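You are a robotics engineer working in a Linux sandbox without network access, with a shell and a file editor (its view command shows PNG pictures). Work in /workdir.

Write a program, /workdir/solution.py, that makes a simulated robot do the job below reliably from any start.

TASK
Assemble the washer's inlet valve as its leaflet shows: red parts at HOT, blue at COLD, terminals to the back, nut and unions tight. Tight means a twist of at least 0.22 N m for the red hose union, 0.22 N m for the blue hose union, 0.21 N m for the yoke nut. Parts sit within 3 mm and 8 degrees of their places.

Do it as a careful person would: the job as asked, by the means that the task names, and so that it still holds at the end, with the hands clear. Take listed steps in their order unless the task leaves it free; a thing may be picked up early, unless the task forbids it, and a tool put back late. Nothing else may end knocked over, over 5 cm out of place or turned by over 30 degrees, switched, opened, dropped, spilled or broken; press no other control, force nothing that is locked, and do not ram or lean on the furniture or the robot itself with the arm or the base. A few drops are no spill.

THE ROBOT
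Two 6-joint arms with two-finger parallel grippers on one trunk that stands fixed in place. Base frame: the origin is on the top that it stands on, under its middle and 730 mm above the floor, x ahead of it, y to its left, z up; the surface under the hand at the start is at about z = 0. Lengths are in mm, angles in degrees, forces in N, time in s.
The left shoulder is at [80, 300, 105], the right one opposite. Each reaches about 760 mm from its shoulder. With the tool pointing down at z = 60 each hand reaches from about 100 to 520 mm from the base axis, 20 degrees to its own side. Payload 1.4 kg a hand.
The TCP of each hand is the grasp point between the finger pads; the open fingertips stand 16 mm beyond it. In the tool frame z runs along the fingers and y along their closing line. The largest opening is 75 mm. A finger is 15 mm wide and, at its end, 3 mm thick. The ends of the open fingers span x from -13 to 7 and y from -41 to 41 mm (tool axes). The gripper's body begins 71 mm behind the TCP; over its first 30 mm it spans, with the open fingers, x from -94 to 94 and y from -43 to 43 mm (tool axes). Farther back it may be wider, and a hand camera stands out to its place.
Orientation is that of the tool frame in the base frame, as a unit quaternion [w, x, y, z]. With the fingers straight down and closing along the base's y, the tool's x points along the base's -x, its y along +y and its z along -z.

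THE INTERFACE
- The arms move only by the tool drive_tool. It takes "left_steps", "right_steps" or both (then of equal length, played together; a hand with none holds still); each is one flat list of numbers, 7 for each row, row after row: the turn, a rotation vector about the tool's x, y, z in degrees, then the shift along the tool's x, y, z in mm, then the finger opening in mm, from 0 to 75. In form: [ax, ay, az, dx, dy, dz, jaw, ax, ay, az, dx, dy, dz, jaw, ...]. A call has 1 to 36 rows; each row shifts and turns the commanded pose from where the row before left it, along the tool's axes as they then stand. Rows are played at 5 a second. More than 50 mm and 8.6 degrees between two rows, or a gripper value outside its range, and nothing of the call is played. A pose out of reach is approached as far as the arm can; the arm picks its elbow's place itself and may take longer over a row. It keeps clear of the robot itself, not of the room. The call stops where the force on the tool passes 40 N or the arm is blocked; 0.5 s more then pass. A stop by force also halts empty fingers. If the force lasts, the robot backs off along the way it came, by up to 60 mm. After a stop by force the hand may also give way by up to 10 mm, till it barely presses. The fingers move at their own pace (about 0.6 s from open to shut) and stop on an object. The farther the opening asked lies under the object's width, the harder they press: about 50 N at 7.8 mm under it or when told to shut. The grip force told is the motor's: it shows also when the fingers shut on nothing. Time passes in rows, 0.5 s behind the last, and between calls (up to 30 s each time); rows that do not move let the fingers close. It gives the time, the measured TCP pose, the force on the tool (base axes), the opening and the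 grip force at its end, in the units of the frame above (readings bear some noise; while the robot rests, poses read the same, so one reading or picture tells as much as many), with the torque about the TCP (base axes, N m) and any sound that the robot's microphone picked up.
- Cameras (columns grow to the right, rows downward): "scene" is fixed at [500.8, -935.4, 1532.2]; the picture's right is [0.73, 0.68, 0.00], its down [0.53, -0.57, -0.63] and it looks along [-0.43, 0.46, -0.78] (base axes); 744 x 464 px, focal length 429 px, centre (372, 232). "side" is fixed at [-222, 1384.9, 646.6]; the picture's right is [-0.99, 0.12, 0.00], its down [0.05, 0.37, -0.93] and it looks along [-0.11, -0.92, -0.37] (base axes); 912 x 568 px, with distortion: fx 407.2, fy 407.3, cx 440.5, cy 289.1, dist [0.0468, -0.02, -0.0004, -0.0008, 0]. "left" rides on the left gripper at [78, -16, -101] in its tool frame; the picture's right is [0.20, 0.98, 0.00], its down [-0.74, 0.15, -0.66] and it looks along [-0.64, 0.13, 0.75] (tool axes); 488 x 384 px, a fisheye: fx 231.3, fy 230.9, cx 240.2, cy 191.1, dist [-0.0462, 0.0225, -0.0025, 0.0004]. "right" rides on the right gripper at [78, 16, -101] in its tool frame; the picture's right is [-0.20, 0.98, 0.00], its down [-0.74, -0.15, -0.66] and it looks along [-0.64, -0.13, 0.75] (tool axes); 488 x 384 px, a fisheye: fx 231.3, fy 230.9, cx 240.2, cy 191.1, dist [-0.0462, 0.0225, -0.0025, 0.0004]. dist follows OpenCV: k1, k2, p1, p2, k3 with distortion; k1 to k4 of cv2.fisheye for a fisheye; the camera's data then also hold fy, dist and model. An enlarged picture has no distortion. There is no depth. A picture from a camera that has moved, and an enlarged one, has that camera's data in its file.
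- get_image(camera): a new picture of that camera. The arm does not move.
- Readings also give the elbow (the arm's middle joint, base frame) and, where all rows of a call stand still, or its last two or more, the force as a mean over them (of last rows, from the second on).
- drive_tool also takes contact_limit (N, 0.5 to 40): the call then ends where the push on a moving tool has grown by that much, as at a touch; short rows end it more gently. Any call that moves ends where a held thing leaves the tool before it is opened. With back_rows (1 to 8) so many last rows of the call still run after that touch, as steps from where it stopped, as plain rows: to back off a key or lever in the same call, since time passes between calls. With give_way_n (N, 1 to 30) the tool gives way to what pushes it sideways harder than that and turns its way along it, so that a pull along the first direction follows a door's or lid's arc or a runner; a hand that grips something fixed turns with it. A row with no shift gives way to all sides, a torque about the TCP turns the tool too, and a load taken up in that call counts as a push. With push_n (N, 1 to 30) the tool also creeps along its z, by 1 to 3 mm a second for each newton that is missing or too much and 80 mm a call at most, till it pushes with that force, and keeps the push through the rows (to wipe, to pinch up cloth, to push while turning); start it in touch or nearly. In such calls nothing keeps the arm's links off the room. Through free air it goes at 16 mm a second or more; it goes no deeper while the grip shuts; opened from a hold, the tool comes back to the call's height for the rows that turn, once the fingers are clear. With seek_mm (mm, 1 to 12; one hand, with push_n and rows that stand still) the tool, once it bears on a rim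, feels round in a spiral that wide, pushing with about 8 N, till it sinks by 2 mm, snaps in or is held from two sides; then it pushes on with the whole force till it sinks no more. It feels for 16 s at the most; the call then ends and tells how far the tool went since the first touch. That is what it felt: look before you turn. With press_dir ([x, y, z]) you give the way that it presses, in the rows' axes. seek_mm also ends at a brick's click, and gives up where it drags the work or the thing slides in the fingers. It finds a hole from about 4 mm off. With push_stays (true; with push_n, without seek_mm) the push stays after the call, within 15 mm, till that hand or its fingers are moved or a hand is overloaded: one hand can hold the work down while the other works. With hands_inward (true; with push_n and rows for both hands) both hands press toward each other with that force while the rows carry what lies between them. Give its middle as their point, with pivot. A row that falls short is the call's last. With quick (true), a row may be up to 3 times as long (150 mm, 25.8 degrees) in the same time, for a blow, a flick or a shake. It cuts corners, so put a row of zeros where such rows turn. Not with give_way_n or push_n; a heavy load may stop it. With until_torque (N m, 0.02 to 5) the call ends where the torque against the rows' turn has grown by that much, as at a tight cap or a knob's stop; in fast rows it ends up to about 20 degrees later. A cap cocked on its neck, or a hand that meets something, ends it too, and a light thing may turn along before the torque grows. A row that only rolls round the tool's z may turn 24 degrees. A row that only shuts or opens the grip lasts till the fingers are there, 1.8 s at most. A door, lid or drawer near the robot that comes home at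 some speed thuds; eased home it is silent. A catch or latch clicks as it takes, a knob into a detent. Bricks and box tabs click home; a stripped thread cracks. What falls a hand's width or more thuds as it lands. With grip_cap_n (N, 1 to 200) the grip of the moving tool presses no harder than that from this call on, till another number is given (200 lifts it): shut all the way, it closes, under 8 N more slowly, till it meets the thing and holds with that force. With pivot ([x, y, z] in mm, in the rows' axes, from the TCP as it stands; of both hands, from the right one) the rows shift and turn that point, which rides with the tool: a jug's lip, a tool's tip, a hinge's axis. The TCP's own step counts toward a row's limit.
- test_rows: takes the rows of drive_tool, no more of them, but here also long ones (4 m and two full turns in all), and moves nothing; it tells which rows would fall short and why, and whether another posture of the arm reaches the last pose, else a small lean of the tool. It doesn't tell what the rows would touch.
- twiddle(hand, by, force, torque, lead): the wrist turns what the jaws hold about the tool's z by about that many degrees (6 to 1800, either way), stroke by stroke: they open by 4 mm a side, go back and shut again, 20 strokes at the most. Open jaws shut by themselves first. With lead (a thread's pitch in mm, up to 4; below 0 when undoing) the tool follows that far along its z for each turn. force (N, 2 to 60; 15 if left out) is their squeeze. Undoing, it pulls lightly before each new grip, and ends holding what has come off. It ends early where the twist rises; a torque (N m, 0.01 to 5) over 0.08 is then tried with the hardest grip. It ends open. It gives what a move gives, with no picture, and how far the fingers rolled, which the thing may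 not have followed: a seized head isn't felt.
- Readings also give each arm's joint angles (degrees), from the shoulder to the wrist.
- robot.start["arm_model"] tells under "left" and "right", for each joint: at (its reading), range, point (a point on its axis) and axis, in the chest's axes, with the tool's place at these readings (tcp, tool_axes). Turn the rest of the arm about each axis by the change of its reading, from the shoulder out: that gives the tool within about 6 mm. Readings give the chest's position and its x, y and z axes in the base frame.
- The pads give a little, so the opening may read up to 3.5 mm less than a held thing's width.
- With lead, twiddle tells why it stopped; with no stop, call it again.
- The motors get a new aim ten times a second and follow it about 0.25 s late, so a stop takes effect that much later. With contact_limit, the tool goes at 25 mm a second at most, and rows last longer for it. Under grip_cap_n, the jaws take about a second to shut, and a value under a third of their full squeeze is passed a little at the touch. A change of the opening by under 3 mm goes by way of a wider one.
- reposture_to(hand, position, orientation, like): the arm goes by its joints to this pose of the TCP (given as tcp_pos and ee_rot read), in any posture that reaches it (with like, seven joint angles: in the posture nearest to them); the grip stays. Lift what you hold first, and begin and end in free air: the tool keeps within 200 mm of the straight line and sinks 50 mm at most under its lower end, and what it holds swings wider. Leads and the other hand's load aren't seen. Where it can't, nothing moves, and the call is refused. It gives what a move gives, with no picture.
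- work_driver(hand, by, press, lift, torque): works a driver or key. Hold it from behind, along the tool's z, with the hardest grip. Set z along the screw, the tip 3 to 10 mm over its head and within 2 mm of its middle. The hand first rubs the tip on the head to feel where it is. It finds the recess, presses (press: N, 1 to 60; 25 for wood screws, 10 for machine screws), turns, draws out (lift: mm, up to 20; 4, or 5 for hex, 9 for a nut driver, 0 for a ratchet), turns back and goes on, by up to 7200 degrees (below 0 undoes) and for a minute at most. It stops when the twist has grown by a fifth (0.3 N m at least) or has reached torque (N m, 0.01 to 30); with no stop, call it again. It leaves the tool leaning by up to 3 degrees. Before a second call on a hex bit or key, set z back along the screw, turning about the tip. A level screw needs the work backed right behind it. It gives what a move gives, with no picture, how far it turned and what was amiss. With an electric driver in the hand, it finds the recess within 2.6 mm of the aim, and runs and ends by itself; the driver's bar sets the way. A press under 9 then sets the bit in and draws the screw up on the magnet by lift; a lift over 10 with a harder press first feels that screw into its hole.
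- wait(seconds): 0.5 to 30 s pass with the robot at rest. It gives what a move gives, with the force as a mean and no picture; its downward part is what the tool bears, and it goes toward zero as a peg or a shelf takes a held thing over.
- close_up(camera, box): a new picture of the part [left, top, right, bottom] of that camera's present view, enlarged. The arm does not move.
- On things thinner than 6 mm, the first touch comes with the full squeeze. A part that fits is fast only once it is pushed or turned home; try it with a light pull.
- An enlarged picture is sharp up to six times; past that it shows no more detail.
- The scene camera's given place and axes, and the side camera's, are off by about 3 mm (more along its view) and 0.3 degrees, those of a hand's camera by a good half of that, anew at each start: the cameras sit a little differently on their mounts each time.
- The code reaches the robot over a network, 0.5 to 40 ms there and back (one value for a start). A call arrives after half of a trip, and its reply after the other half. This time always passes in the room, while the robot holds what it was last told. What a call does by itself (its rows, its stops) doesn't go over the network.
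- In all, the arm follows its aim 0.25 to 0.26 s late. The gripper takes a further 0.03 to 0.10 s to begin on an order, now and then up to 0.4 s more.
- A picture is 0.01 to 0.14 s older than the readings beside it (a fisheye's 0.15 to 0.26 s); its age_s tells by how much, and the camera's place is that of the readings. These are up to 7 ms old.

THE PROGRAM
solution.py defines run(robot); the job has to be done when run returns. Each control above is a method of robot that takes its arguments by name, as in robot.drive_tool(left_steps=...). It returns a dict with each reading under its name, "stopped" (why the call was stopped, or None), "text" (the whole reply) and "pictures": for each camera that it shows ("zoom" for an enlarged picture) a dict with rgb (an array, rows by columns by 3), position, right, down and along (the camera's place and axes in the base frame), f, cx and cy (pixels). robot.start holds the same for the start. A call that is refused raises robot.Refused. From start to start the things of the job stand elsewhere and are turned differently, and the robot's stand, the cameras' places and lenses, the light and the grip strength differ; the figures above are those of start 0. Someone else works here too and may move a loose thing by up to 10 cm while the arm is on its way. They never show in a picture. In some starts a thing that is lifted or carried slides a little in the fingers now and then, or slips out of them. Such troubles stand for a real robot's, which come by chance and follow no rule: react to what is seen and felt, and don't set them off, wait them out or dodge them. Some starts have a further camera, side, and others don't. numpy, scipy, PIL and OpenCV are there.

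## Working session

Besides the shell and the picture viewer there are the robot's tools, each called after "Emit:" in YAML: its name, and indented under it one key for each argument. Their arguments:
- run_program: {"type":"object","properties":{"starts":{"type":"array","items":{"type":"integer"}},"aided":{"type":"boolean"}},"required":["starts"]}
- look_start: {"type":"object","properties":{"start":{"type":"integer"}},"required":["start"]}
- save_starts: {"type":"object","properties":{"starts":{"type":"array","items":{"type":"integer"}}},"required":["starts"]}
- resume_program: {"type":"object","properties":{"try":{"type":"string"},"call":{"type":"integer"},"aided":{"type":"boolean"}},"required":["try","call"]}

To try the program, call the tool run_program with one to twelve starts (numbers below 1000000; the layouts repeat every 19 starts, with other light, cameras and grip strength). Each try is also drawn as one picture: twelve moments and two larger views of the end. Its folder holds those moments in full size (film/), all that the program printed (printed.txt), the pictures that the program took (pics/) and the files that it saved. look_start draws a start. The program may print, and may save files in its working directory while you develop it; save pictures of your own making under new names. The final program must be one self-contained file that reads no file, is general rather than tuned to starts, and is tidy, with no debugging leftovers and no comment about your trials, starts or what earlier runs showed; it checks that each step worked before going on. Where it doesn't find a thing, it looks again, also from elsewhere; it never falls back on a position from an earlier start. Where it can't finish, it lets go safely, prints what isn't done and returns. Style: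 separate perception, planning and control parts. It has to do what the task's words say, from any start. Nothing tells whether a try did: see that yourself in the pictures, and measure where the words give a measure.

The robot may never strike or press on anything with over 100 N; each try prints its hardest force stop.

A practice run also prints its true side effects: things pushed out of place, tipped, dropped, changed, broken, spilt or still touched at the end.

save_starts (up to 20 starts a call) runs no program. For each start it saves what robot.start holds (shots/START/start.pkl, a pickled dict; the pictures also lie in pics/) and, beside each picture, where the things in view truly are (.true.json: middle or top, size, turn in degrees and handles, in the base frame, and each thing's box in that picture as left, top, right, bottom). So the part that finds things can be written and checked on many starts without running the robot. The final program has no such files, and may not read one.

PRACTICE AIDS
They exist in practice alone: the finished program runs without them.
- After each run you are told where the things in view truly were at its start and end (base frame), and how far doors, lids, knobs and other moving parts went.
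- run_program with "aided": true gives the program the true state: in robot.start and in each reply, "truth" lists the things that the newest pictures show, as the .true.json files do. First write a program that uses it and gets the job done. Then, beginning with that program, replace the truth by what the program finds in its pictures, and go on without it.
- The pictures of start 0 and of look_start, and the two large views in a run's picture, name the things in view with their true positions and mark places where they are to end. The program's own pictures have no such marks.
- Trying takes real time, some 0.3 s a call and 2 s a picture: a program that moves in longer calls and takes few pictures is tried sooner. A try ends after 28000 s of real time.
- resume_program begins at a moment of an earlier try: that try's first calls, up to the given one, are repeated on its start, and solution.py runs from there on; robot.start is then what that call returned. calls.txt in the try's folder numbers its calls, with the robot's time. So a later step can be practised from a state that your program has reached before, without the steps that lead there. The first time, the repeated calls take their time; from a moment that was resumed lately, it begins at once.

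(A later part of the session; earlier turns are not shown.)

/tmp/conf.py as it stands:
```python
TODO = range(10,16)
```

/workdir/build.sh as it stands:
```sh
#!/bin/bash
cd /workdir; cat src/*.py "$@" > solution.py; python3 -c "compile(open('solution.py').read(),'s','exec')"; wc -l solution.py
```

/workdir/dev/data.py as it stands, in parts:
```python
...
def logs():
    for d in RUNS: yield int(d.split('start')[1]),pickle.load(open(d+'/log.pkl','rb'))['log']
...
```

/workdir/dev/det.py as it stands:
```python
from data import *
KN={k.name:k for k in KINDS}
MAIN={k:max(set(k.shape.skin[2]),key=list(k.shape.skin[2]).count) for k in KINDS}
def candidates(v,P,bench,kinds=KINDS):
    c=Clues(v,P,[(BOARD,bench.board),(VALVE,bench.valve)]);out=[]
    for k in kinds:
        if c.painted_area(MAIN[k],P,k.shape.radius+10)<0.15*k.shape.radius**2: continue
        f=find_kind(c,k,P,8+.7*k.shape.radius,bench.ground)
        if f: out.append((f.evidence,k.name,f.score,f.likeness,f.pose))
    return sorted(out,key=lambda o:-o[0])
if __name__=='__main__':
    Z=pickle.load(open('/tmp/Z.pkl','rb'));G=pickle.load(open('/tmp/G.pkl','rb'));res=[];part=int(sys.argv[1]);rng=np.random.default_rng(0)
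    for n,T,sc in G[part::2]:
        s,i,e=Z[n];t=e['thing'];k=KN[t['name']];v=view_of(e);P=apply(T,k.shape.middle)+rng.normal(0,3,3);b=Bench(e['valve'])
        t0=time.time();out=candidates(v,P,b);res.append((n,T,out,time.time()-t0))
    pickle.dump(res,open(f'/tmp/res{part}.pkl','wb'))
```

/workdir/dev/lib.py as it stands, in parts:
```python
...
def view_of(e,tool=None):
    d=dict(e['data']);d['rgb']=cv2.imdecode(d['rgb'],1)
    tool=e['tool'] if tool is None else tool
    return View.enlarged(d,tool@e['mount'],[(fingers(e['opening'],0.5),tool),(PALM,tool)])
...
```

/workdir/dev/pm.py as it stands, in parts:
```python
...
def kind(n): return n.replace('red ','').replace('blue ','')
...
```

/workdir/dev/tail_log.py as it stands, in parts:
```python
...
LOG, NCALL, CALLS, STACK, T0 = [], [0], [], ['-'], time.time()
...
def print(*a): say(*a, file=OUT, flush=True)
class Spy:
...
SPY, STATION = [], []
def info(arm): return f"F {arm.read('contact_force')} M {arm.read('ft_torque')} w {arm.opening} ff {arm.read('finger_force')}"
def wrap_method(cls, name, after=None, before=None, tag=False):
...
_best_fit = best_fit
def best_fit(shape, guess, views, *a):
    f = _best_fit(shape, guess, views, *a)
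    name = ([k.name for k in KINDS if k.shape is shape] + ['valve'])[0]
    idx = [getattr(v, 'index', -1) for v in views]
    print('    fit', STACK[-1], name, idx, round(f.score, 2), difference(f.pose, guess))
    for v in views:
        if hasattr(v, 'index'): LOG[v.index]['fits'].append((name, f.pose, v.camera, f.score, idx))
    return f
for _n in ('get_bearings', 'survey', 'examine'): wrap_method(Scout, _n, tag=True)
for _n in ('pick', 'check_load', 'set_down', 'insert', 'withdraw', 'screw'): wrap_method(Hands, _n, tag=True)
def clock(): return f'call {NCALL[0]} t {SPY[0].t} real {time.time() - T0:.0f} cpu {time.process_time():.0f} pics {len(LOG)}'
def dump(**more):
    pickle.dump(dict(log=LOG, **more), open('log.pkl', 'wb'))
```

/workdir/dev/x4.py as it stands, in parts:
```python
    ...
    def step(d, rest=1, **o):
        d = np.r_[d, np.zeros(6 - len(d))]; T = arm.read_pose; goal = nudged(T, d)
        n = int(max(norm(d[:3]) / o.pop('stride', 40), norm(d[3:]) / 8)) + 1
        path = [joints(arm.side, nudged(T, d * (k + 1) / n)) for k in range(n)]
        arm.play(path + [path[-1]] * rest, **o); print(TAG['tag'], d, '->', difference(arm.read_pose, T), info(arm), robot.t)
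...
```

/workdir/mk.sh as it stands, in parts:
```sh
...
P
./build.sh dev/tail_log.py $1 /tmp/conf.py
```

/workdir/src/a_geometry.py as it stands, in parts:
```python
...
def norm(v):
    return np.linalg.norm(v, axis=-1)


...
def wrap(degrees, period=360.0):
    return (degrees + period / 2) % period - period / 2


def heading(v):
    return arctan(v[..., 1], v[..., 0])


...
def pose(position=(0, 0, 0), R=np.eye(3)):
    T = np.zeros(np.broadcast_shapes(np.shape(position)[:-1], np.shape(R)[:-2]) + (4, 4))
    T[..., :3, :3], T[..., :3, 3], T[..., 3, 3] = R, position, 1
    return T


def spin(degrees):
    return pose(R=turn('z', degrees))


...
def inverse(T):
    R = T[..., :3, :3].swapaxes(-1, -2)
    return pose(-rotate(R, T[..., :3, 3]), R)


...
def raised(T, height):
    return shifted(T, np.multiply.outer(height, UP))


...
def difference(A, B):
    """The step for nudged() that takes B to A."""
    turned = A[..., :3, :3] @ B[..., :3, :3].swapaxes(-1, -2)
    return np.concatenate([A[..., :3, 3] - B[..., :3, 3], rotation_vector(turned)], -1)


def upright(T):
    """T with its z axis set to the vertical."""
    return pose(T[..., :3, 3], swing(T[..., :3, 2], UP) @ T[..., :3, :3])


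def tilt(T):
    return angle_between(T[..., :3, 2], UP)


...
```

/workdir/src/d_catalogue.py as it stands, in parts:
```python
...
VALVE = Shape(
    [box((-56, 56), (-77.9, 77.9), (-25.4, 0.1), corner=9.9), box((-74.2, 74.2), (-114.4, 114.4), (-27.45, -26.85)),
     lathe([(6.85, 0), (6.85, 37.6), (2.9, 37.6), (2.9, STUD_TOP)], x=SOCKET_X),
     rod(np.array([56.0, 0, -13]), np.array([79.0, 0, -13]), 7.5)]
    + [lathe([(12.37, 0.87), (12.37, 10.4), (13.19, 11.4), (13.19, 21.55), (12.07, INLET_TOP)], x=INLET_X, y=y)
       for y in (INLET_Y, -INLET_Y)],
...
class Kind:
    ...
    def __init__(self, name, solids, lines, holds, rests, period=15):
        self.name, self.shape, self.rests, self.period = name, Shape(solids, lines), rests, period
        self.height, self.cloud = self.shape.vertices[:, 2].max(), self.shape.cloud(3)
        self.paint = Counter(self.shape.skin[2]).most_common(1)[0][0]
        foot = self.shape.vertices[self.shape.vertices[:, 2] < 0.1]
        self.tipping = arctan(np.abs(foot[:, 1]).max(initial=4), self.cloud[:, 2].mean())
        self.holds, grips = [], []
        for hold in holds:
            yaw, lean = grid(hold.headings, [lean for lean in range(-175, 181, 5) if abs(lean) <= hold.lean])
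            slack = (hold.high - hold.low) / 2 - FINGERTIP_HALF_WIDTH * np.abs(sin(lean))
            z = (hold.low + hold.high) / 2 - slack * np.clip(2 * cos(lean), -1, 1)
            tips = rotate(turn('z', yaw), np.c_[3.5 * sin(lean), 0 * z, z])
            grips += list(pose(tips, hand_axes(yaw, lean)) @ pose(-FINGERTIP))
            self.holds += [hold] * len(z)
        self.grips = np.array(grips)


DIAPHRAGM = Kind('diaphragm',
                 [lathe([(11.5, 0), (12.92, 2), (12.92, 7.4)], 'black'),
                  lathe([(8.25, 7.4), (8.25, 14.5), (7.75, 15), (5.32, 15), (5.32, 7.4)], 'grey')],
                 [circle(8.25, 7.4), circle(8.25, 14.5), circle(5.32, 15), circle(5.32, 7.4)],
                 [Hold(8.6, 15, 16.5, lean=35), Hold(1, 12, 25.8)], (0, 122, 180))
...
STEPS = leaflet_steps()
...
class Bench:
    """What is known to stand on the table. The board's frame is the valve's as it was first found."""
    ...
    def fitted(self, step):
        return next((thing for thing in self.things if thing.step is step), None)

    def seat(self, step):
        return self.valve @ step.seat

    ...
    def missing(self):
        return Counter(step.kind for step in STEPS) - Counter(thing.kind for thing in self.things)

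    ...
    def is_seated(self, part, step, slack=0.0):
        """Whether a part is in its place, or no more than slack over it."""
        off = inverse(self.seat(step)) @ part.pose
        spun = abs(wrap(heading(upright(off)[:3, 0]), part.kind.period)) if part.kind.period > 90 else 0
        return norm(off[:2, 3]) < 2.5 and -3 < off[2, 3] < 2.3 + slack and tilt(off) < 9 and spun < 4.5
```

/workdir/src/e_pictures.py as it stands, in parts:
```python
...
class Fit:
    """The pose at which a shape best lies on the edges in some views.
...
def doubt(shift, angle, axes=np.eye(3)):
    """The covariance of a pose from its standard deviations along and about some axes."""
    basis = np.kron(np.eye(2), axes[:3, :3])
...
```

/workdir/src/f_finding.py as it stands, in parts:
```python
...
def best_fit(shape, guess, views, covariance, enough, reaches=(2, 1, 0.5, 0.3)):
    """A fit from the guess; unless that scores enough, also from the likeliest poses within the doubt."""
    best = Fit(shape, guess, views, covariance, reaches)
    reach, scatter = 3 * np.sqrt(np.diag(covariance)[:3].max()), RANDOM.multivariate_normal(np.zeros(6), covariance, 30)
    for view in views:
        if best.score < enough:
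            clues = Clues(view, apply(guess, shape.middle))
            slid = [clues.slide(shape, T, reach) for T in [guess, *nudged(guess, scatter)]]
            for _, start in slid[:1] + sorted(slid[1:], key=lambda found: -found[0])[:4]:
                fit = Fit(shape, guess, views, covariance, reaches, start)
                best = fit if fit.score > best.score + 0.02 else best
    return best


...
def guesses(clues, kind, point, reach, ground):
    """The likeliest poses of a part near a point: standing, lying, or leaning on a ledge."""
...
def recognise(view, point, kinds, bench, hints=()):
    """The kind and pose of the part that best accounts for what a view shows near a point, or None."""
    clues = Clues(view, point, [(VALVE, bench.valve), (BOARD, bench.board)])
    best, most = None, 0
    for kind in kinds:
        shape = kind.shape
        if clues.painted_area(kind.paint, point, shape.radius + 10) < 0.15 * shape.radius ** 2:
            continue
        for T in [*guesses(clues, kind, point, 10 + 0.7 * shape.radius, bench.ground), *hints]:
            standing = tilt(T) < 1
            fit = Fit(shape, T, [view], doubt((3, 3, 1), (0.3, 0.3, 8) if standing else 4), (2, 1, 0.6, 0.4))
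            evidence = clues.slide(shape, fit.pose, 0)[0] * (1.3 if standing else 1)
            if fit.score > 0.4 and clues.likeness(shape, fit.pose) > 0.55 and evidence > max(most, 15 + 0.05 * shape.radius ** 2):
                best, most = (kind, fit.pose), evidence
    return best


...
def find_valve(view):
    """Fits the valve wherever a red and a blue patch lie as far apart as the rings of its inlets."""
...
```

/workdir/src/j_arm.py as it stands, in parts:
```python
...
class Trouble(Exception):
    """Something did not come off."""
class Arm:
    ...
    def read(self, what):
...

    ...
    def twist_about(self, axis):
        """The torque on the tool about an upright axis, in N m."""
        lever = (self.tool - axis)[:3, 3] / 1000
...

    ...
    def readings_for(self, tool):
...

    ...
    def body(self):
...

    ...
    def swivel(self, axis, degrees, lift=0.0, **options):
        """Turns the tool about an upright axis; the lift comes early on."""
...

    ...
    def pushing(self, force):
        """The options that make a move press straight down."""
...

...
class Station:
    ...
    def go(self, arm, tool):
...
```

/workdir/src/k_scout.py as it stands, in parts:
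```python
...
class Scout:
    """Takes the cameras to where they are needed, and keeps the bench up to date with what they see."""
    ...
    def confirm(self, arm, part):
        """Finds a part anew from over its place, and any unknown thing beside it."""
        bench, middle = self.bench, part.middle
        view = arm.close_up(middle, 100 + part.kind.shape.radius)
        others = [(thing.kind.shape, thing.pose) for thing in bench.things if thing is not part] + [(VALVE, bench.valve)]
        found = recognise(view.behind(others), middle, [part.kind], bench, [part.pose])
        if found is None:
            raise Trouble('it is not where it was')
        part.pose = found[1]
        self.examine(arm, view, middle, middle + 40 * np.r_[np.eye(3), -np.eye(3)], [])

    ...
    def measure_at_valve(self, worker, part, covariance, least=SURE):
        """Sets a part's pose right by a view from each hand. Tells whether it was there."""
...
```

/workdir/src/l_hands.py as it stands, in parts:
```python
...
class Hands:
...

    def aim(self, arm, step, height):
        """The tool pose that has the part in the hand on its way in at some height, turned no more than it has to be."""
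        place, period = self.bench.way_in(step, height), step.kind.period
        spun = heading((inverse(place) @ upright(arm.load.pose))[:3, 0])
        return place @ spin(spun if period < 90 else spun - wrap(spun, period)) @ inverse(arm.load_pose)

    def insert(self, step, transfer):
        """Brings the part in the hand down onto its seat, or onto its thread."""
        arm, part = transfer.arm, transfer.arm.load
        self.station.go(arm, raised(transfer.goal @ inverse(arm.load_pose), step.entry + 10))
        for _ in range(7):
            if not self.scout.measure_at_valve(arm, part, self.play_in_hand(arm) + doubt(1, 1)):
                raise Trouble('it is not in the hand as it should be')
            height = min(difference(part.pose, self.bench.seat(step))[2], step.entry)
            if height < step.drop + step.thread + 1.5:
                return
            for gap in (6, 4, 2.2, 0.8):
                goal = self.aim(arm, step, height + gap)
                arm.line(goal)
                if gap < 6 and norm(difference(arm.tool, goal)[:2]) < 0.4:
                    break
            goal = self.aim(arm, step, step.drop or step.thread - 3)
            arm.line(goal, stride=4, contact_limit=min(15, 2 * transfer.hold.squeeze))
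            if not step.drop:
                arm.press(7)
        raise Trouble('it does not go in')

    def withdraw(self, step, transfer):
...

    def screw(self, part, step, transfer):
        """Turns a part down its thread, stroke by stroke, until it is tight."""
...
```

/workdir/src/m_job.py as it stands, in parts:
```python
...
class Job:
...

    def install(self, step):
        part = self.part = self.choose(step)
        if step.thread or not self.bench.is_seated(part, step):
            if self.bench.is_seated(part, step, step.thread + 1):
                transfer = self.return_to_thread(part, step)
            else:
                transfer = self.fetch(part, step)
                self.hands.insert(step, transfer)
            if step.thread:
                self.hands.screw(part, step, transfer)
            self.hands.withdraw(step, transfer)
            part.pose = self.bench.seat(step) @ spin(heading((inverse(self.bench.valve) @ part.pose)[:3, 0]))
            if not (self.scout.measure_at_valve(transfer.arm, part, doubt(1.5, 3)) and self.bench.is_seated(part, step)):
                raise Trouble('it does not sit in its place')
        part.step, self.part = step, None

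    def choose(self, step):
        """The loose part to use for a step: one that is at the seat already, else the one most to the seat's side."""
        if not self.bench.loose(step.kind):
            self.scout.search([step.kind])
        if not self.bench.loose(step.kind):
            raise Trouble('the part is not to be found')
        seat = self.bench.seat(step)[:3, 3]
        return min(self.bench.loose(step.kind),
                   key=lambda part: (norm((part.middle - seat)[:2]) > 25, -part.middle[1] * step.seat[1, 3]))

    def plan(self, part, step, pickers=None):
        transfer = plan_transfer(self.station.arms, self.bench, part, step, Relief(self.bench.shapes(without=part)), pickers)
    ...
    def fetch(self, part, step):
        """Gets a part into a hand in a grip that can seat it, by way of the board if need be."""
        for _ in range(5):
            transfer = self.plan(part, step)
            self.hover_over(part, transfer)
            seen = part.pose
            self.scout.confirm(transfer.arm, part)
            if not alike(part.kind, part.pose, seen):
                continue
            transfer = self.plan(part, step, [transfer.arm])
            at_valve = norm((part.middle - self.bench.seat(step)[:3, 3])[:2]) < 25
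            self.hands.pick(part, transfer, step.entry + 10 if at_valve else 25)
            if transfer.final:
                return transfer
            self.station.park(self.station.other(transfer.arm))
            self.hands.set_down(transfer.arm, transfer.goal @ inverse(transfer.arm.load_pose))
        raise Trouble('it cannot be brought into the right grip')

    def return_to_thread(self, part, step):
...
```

```bash
cd /workdir; cat > dev/ed.py <<'E'
def edit(p,*pairs):
    p='/workdir/'+p;s=open(p).read()
    for a,b in pairs:
        assert s.count(a)>=1,(p,a)
        s=s.replace(a,b)
    open(p,'w').write(s)
def cut(p,a,b,new):
    p='/workdir/'+p;s=open(p).read();i=s.index(a);j=s.index(b,i+1) if b else len(s)
    open(p,'w').write(s[:i]+new+s[j:])
E
cd dev; python3 - <<'E'
from ed import *
edit('src/d_catalogue.py',("""        self.grips = np.array(grips)
""","""        self.grips = np.array(grips)

    def respun(self, T, like):
        \"\"\"The pose that looks just as T does and is spun most like another.\"\"\"
        spun = heading(upright(inverse(T) @ like)[:3, 0])
        return T @ spin(spun if self.period <= 15 else spun - wrap(spun, self.period))
"""))
edit('src/f_finding.py',("""        for T in [*guesses(clues, kind, point, 10 + 0.7 * shape.radius, bench.ground), *hints]:
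""","""        for number, T in enumerate([*hints, *guesses(clues, kind, point, 10 + 0.7 * shape.radius, bench.ground)]):
"""),("* (1.3 if standing else 1)","* (1.3 if standing else 1) * (1.05 if number < len(hints) else 1)"))
edit('src/k_scout.py',("        part.pose = found[1]\n","        part.pose = part.kind.respun(found[1], part.pose)\n"),
("""        for view in views:
            view.blockers = worker.body() + watcher.body()
""","""        load = [] if worker.load in (None, part) else [(worker.load.kind.shape, worker.tool @ worker.load_pose)]
        for view in views:
            view.blockers = worker.body() + watcher.body() + load
"""))
edit('src/l_hands.py',("""        arm, part = transfer.arm, transfer.arm.load
        self.station.go(arm, raised(transfer.goal @ inverse(arm.load_pose), step.entry + 10))
""","""        arm, part = transfer.arm, transfer.arm.load
"""),("""    def aim(""","""    def bring(self, step, transfer):
        self.station.go(transfer.arm, raised(transfer.goal @ inverse(transfer.arm.load_pose), step.entry + 10))

    def aim("""))
cut('src/m_job.py',"    def install(","    def choose(",'''    def install(self, step):
        bench, hands = self.bench, self.hands
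        part = self.part = self.choose(step)
        if step.thread or not bench.is_seated(part, step):
            if bench.is_seated(part, step, step.thread):
                transfer = self.return_to_thread(part, step)
            else:
                transfer = self.fetch(part, step)
                hands.bring(step, transfer)
                self.check_base(step, transfer.arm)
                hands.insert(step, transfer)
            if step.thread:
                hands.screw(part, step, transfer)
            hands.withdraw(step, transfer)
            part.pose = bench.seat(step) @ spin(heading((inverse(bench.valve) @ part.pose)[:3, 0]))
            if not (self.scout.measure_at_valve(transfer.arm, part, doubt(1.5, 3)) and bench.is_seated(part, step)):
                raise Trouble('it does not sit in its place')
        part.step, self.part = step, None

    def check_base(self, step, arm):
        """Makes sure that the part which this step's part goes onto is still in its place."""
        base = step.onto and self.bench.fitted(step.onto)
        if base and not (self.scout.measure_at_valve(arm, base, doubt(1, 2)) and self.bench.is_seated(base, step.onto)):
            base.step, self.part = None, base
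            raise Trouble(f'the {base.kind.name} under it is out of place')

''')
edit('src/m_job.py',("            if not alike(part.kind, part.pose, seen):\n","            if np.abs(difference(part.pose, seen)).max() > 12:\n"),("step, step.thread + 1):\n                arm.let_go","step, step.thread):\n                arm.let_go"))
edit('dev/tail_log.py',("""for _n in ('get_bearings', 'survey', 'examine'): wrap_method(Scout, _n, tag=True)""","""_recognise = recognise
def recognise(view, point, kinds, bench, hints=()):
    t = time.time(); r = _recognise(view, point, kinds, bench, hints); e = LOG[view.index]; e['found'] = r and (r[0].name, r[1]); e['kinds'] = [k.name for k in kinds]; e['hints'] = hints
    if r: e['fits'].append((r[0].name, r[1], view.camera, Fit(r[0].shape, r[1], [view], doubt(.1, .1), (.4,)).score, [view.index]))
    print('    recognise', view.index, point.round(), r and (r[0].name, r[1][:3, 3].round(1), round(tilt(r[1])), round(float(e['fits'][-1][3]), 2)), f'{time.time() - t:.1f}s')
    return r
def _anch(self, arm, part, width, f=Scout.anchored_view):
    c, V = arm.correction, self.bench.valve; v = f(self, arm, part, width)
    print('    anchor', arm.name, v.index, difference(arm.correction @ inverse(c) @ V, V), 'VALVE MOVED %s' % difference(self.bench.valve, V) if V is not self.bench.valve else '')
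    return v
Scout.anchored_view = _anch
for _n in ('get_bearings', 'survey', 'examine', 'confirm', 'find_again'): wrap_method(Scout, _n, tag=True)
for _n in ('install', 'check_base', 'recover'): wrap_method(Job, _n, tag=True)"""),
("def best_fit(shape, guess, views, *a):\n    f = _best_fit(shape, guess, views, *a)","def best_fit(shape, guess, views, *a):\n    f = _best_fit(shape, guess, views, *a)"))
E
cat > x6.py <<'E'
def true_state(*names):
    V = STATION[0].bench.valve
    print('    TRUE', [(t['name'], t['centre'], t['yaw'], t['tilt'], t['foot_top_z']) for t in SPY[0].truth if t['name'] in names and norm(np.array(t['centre']) - V[:3, 3]) < 100])
def _head(job, step): print('==', step.name, clock()); dump()
def _foot(job, r, _, step): print('   seated at', difference(job.bench.fitted(step).pose, job.bench.seat(step))); true_state(step.kind.name, 'valve body')
wrap_method(Job, 'install', _foot, _head)
wrap_method(Job, 'plan', lambda job, tr, _, part, *a: print('   plan', tr.arm.name, 'final' if tr.final else 'staging', 'at', part.pose[:3, 3].round(), 'tilt', round(tilt(part.pose)), 'lean', round(180 - tilt(tr.grip)), 'stroke', tr.stroke, tr.arm.readings_for(part.pose @ tr.grip).round(), tr.arm.readings_for(tr.goal @ tr.grip).round()))
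wrap_method(Arm, 'press', lambda arm, r, T, f: print('     press', difference(arm.tool, T)[:3], info(arm)), lambda arm, f: arm.tool)
wrap_method(Scout, 'survey', lambda s, *a: print('   survey done; missing', [k.name for k in s.bench.missing().elements()], len(s.bench.things), clock()))
def _probe(hands, r, _, part, step, tr):
    arm = tr.arm; STACK.append('probe')
    for k in range(TODO.get('probe', 0)):
        arm.swivel(hands.bench.seat(step), -2.5, rest=2, **arm.pushing(8))
        if arm.twist_about(hands.bench.seat(step)) > 1.3: break
    STACK.pop()
wrap_method(Hands, 'screw', _probe)
_run = run
def run(robot):
    if 'steps' in TODO: Bench.next_step = lambda self: next((STEPS[i] for i in TODO['steps'] if not self.fitted(STEPS[i])), None)
    try: _run(Spy(robot))
    except Exception: print(traceback.format_exc())
    print('end', clock()); dump()
E
cd ..; ./mk.sh dev/x6.py '{"probe":8}'; cd dev; cat > w10.py <<'E'
# offline: bearings fits with the new best_fit, find_valve
from det import *
S=[];t0=time.time()
for s,L in logs():
    if s%3: continue
    for i,e in enumerate(L[:18]):
        if e['tag']!='get_bearings': continue
        v=view_of(e)
        if e['args'][1]>300: f=find_valve(v);print(s,i,f and round(f.score,2),f and difference(f.pose,e['fits'][-1][1]).round(1))
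        else:
            f=best_fit(VALVE,e['valve'],[v],doubt(8,2.5),.7,(8,4,2,1,.6));S.append([f.score,e['fits'][-1][3],norm(difference(f.pose,e['fits'][-1][1])[:3])])
print(np.percentile(S,[0,5,50,95,100],axis=0).T,time.time()-t0)
E
export OMP_NUM_THREADS=1 OPENBLAS_NUM_THREADS=1; python3 w10.py
```

```text
2055 solution.py
0 0 0.82 [-484.9 -173.2  -25.2   -3.6   -1.5  -84. ]
0 8 0.79 [ 0.   0.  -0.1  0.  -0.1 -0. ]
3 0 0.75 [ 0.2 -0.3 -0.2 -0.3 -0.2 -0.1]
3 8 0.79 [ 0. -0. -0.  0. -0. -0.]
6 0 0.75 [-476.3 -174.4  -24.1   -2.6   -2.8  -77.8]
6 8 0.72 [ 0. -0.  0.  0. -0. -0.]
9 0 0.81 [ 0.1 -0.1 -0.1  0.  -0.   0. ]
9 8 0.81 [-582.2 -385.2   24.6    8.5    3.4   35.5]
12 0 0.87 [-186.    -9.3   -4.6    7.7    1.   179.5]
12 8 0.72 [ 0.   0.  -0.   0.  -0.1 -0. ]
15 0 0.81 [ 0. -0. -0.  0. -0.  0.]
15 8 0.84 [ 0.  0. -0.  0. -0. -0.]
18 0 0.75 [ 0.3 -0.4 -0.3 -0.2 -0.2 -0.1]
18 8 0.71 [ 0.  -0.1  0.   0.  -0.   0. ]
[[0.6  0.68 0.8  0.89 0.91]
 [0.61 0.62 0.74 0.85 0.87]
 [0.01 0.02 0.07 0.32 1.57]] 39.20156693458557
```

```bash
cd /workdir; ls; wc -l src/* solution.py; cat mk.sh; cat dev/x6.py; cat dev/tail_log.py
```

```text
build.sh
dev
mk.sh
old
pics
runs
shots
solution.py
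src
start0
   133 src/a_geometry.py
   173 src/b_shapes.py
    89 src/c_robot_model.py
   200 src/d_catalogue.py
   194 src/e_pictures.py
   176 src/f_finding.py
    55 src/g_calibration.py
   134 src/h_planning.py
   118 src/i_transfers.py
   204 src/j_arm.py
   190 src/k_scout.py
   146 src/l_hands.py
   142 src/m_job.py
  2055 solution.py
  4009 total
#!/bin/bash
# mk.sh TAIL 'todo' [snapshot file]
cd /workdir; python3 - "$@" <<'P' > /tmp/conf.py
import sys,base64,zlib,pickle
print('TODO =',sys.argv[2])
if len(sys.argv)>3:
    b=open(sys.argv[3],'rb').read();print('SNAP =',repr(base64.b64encode(zlib.compress(b))));print('call',pickle.loads(b)['call'],file=sys.stderr)
P
./build.sh dev/tail_log.py $1 /tmp/conf.py
def true_state(*names):
    V = STATION[0].bench.valve
    print('    TRUE', [(t['name'], t['centre'], t['yaw'], t['tilt'], t['foot_top_z']) for t in SPY[0].truth if t['name'] in names and norm(np.array(t['centre']) - V[:3, 3]) < 100])
def _head(job, step): print('==', step.name, clock()); dump()
def _foot(job, r, _, step): print('   seated at', difference(job.bench.fitted(step).pose, job.bench.seat(step))); true_state(step.kind.name, 'valve body')
wrap_method(Job, 'install', _foot, _head)
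wrap_method(Job, 'plan', lambda job, tr, _, part, *a: print('   plan', tr.arm.name, 'final' if tr.final else 'staging', 'at', part.pose[:3, 3].round(), 'tilt', round(tilt(part.pose)), 'lean', round(180 - tilt(tr.grip)), 'stroke', tr.stroke, tr.arm.readings_for(part.pose @ tr.grip).round(), tr.arm.readings_for(tr.goal @ tr.grip).round()))
wrap_method(Arm, 'press', lambda arm, r, T, f: print('     press', difference(arm.tool, T)[:3], info(arm)), lambda arm, f: arm.tool)
wrap_method(Scout, 'survey', lambda s, *a: print('   survey done; missing', [k.name for k in s.bench.missing().elements()], len(s.bench.things), clock()))
def _probe(hands, r, _, part, step, tr):
    arm = tr.arm; STACK.append('probe')
    for k in range(TODO.get('probe', 0)):
        arm.swivel(hands.bench.seat(step), -2.5, rest=2, **arm.pushing(8))
        if arm.twist_about(hands.bench.seat(step)) > 1.3: break
    STACK.pop()
wrap_method(Hands, 'screw', _probe)
_run = run
def run(robot):
    if 'steps' in TODO: Bench.next_step = lambda self: next((STEPS[i] for i in TODO['steps'] if not self.fitted(STEPS[i])), None)
    try: _run(Spy(robot))
    except Exception: print(traceback.format_exc())
    print('end', clock()); dump()


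# ---- development only ----
import pickle, time, traceback
np.set_printoptions(precision=2, suppress=True, linewidth=170)
LOG, NCALL, CALLS, STACK, T0 = [], [0], [], ['-'], time.time()
say, OUT = print, open('out.txt', 'w')
def print(*a): say(*a, file=OUT, flush=True)
class Spy:
    def __init__(s, robot):
        s.robot, s.start, s.Refused, s.base, s.t = robot, robot.start, robot.Refused, 0, 0
        s.truth = robot.start.get('truth', []); SPY.append(s)
    def __getattr__(s, name):
        def call(**kw):
            NCALL[0] += 1
            s.last = r = getattr(s.robot, name)(**kw)
            if 't' in r: s.t = r['t']
            if 'pictures' in r and r['pictures']: s.truth = r.get('truth', [])
            if r.get('stopped'): print('      [%d] stopped:' % (s.base + NCALL[0]), 'touch' if 'as much as was asked' in r['stopped'] else r['stopped'][:110])
            lines = [l for l in r.get('text', '').split('\n') if not l.startswith(('left_', 'right_', 't:', 'chest')) and 'joints allow' not in l and l != r.get('stopped')]
            if lines and name not in ('get_image', 'close_up'): print('      [%d]' % (s.base + NCALL[0]), name, ' | '.join(lines)[:300])
            return r
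        return call
SPY, STATION = [], []
def info(arm): return f"F {arm.read('contact_force')} M {arm.read('ft_torque')} w {arm.opening} ff {arm.read('finger_force')}"
def wrap_method(cls, name, after=None, before=None, tag=False):
    method = getattr(cls, name)
    def wrapped(self, *a, **k):
        if tag: STACK.append(name)
        try:
            state = before(self, *a, **k) if before else None
            r = method(self, *a, **k)
            if after: after(self, r, state, *a, **k)
            return r
        finally:
            if tag: STACK.pop()
    setattr(cls, name, wrapped)
def _picture(arm, v, _, *a):
    data = dict(list(arm.robot.last['pictures'].values())[0])
    data['rgb'] = cv2.imencode('.png', np.ascontiguousarray(data['rgb']), [cv2.IMWRITE_PNG_COMPRESSION, 1])[1]
    b = STATION[0].bench; o = STATION[0].other(arm)
    LOG.append(dict(tag=STACK[-1], data=data, side=arm.side, q=arm.q, opening=arm.opening, mount=arm.mount, tool=arm.tool, call=NCALL[0], t=arm.robot.t,
                    other=(o.q, o.tool, o.opening), valve=b and b.valve, board=b and b.board, truth=arm.robot.last.get('truth'), args=a, fits=[],
                    things=b and [(t.kind.name, t.pose, t.step and STEPS.index(t.step)) for t in b.things]))
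    v.index = len(LOG) - 1
wrap_method(Arm, 'close_up', _picture)
wrap_method(Station, '__init__', lambda s, *a: STATION.append(s))
def _line(arm, r, _, goal, *a, **k):
    if STACK[-1] in ('insert', 'set_down', 'screw') or k.get('contact_limit'): print('     line', STACK[-1], difference(arm.tool, goal), info(arm))
wrap_method(Arm, 'line', _line)
wrap_method(Arm, 'squeeze', lambda arm, *a: print('     shut', info(arm)))
wrap_method(Arm, 'swivel', lambda arm, r, T, axis, deg, **k: print('     swivel', round(deg, 1), '->', round(difference(arm.tool, T)[5], 1), 'twist', round(arm.twist_about(axis), 2), info(arm), arm.load and difference(arm.load.pose, axis)[:3]), lambda arm, *a, **k: arm.tool)
_best_fit = best_fit
def best_fit(shape, guess, views, *a):
    f = _best_fit(shape, guess, views, *a)
    name = ([k.name for k in KINDS if k.shape is shape] + ['valve'])[0]
    idx = [getattr(v, 'index', -1) for v in views]
    print('    fit', STACK[-1], name, idx, round(f.score, 2), difference(f.pose, guess))
    for v in views:
        if hasattr(v, 'index'): LOG[v.index]['fits'].append((name, f.pose, v.camera, f.score, idx))
    return f
_recognise = recognise
def recognise(view, point, kinds, bench, hints=()):
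    t = time.time(); r = _recognise(view, point, kinds, bench, hints); e = LOG[view.index]; e['found'] = r and (r[0].name, r[1]); e['kinds'] = [k.name for k in kinds]; e['hints'] = hints
    if r: e['fits'].append((r[0].name, r[1], view.camera, Fit(r[0].shape, r[1], [view], doubt(.1, .1), (.4,)).score, [view.index]))
    print('    recognise', view.index, point.round(), r and (r[0].name, r[1][:3, 3].round(1), round(tilt(r[1])), round(float(e['fits'][-1][3]), 2)), f'{time.time() - t:.1f}s')
    return r
def _anch(self, arm, part, width, f=Scout.anchored_view):
    c, V = arm.correction, self.bench.valve; v = f(self, arm, part, width)
    print('    anchor', arm.name, v.index, difference(arm.correction @ inverse(c) @ V, V), 'VALVE MOVED %s' % difference(self.bench.valve, V) if V is not self.bench.valve else '')
    return v
Scout.anchored_view = _anch
for _n in ('get_bearings', 'survey', 'examine', 'confirm', 'find_again'): wrap_method(Scout, _n, tag=True)
for _n in ('install', 'check_base', 'recover'): wrap_method(Job, _n, tag=True)
for _n in ('pick', 'check_load', 'set_down', 'insert', 'withdraw', 'screw'): wrap_method(Hands, _n, tag=True)
def clock(): return f'call {NCALL[0]} t {SPY[0].t} real {time.time() - T0:.0f} cpu {time.process_time():.0f} pics {len(LOG)}'
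def dump(**more):
    pickle.dump(dict(log=LOG, **more), open('log.pkl', 'wb'))
```

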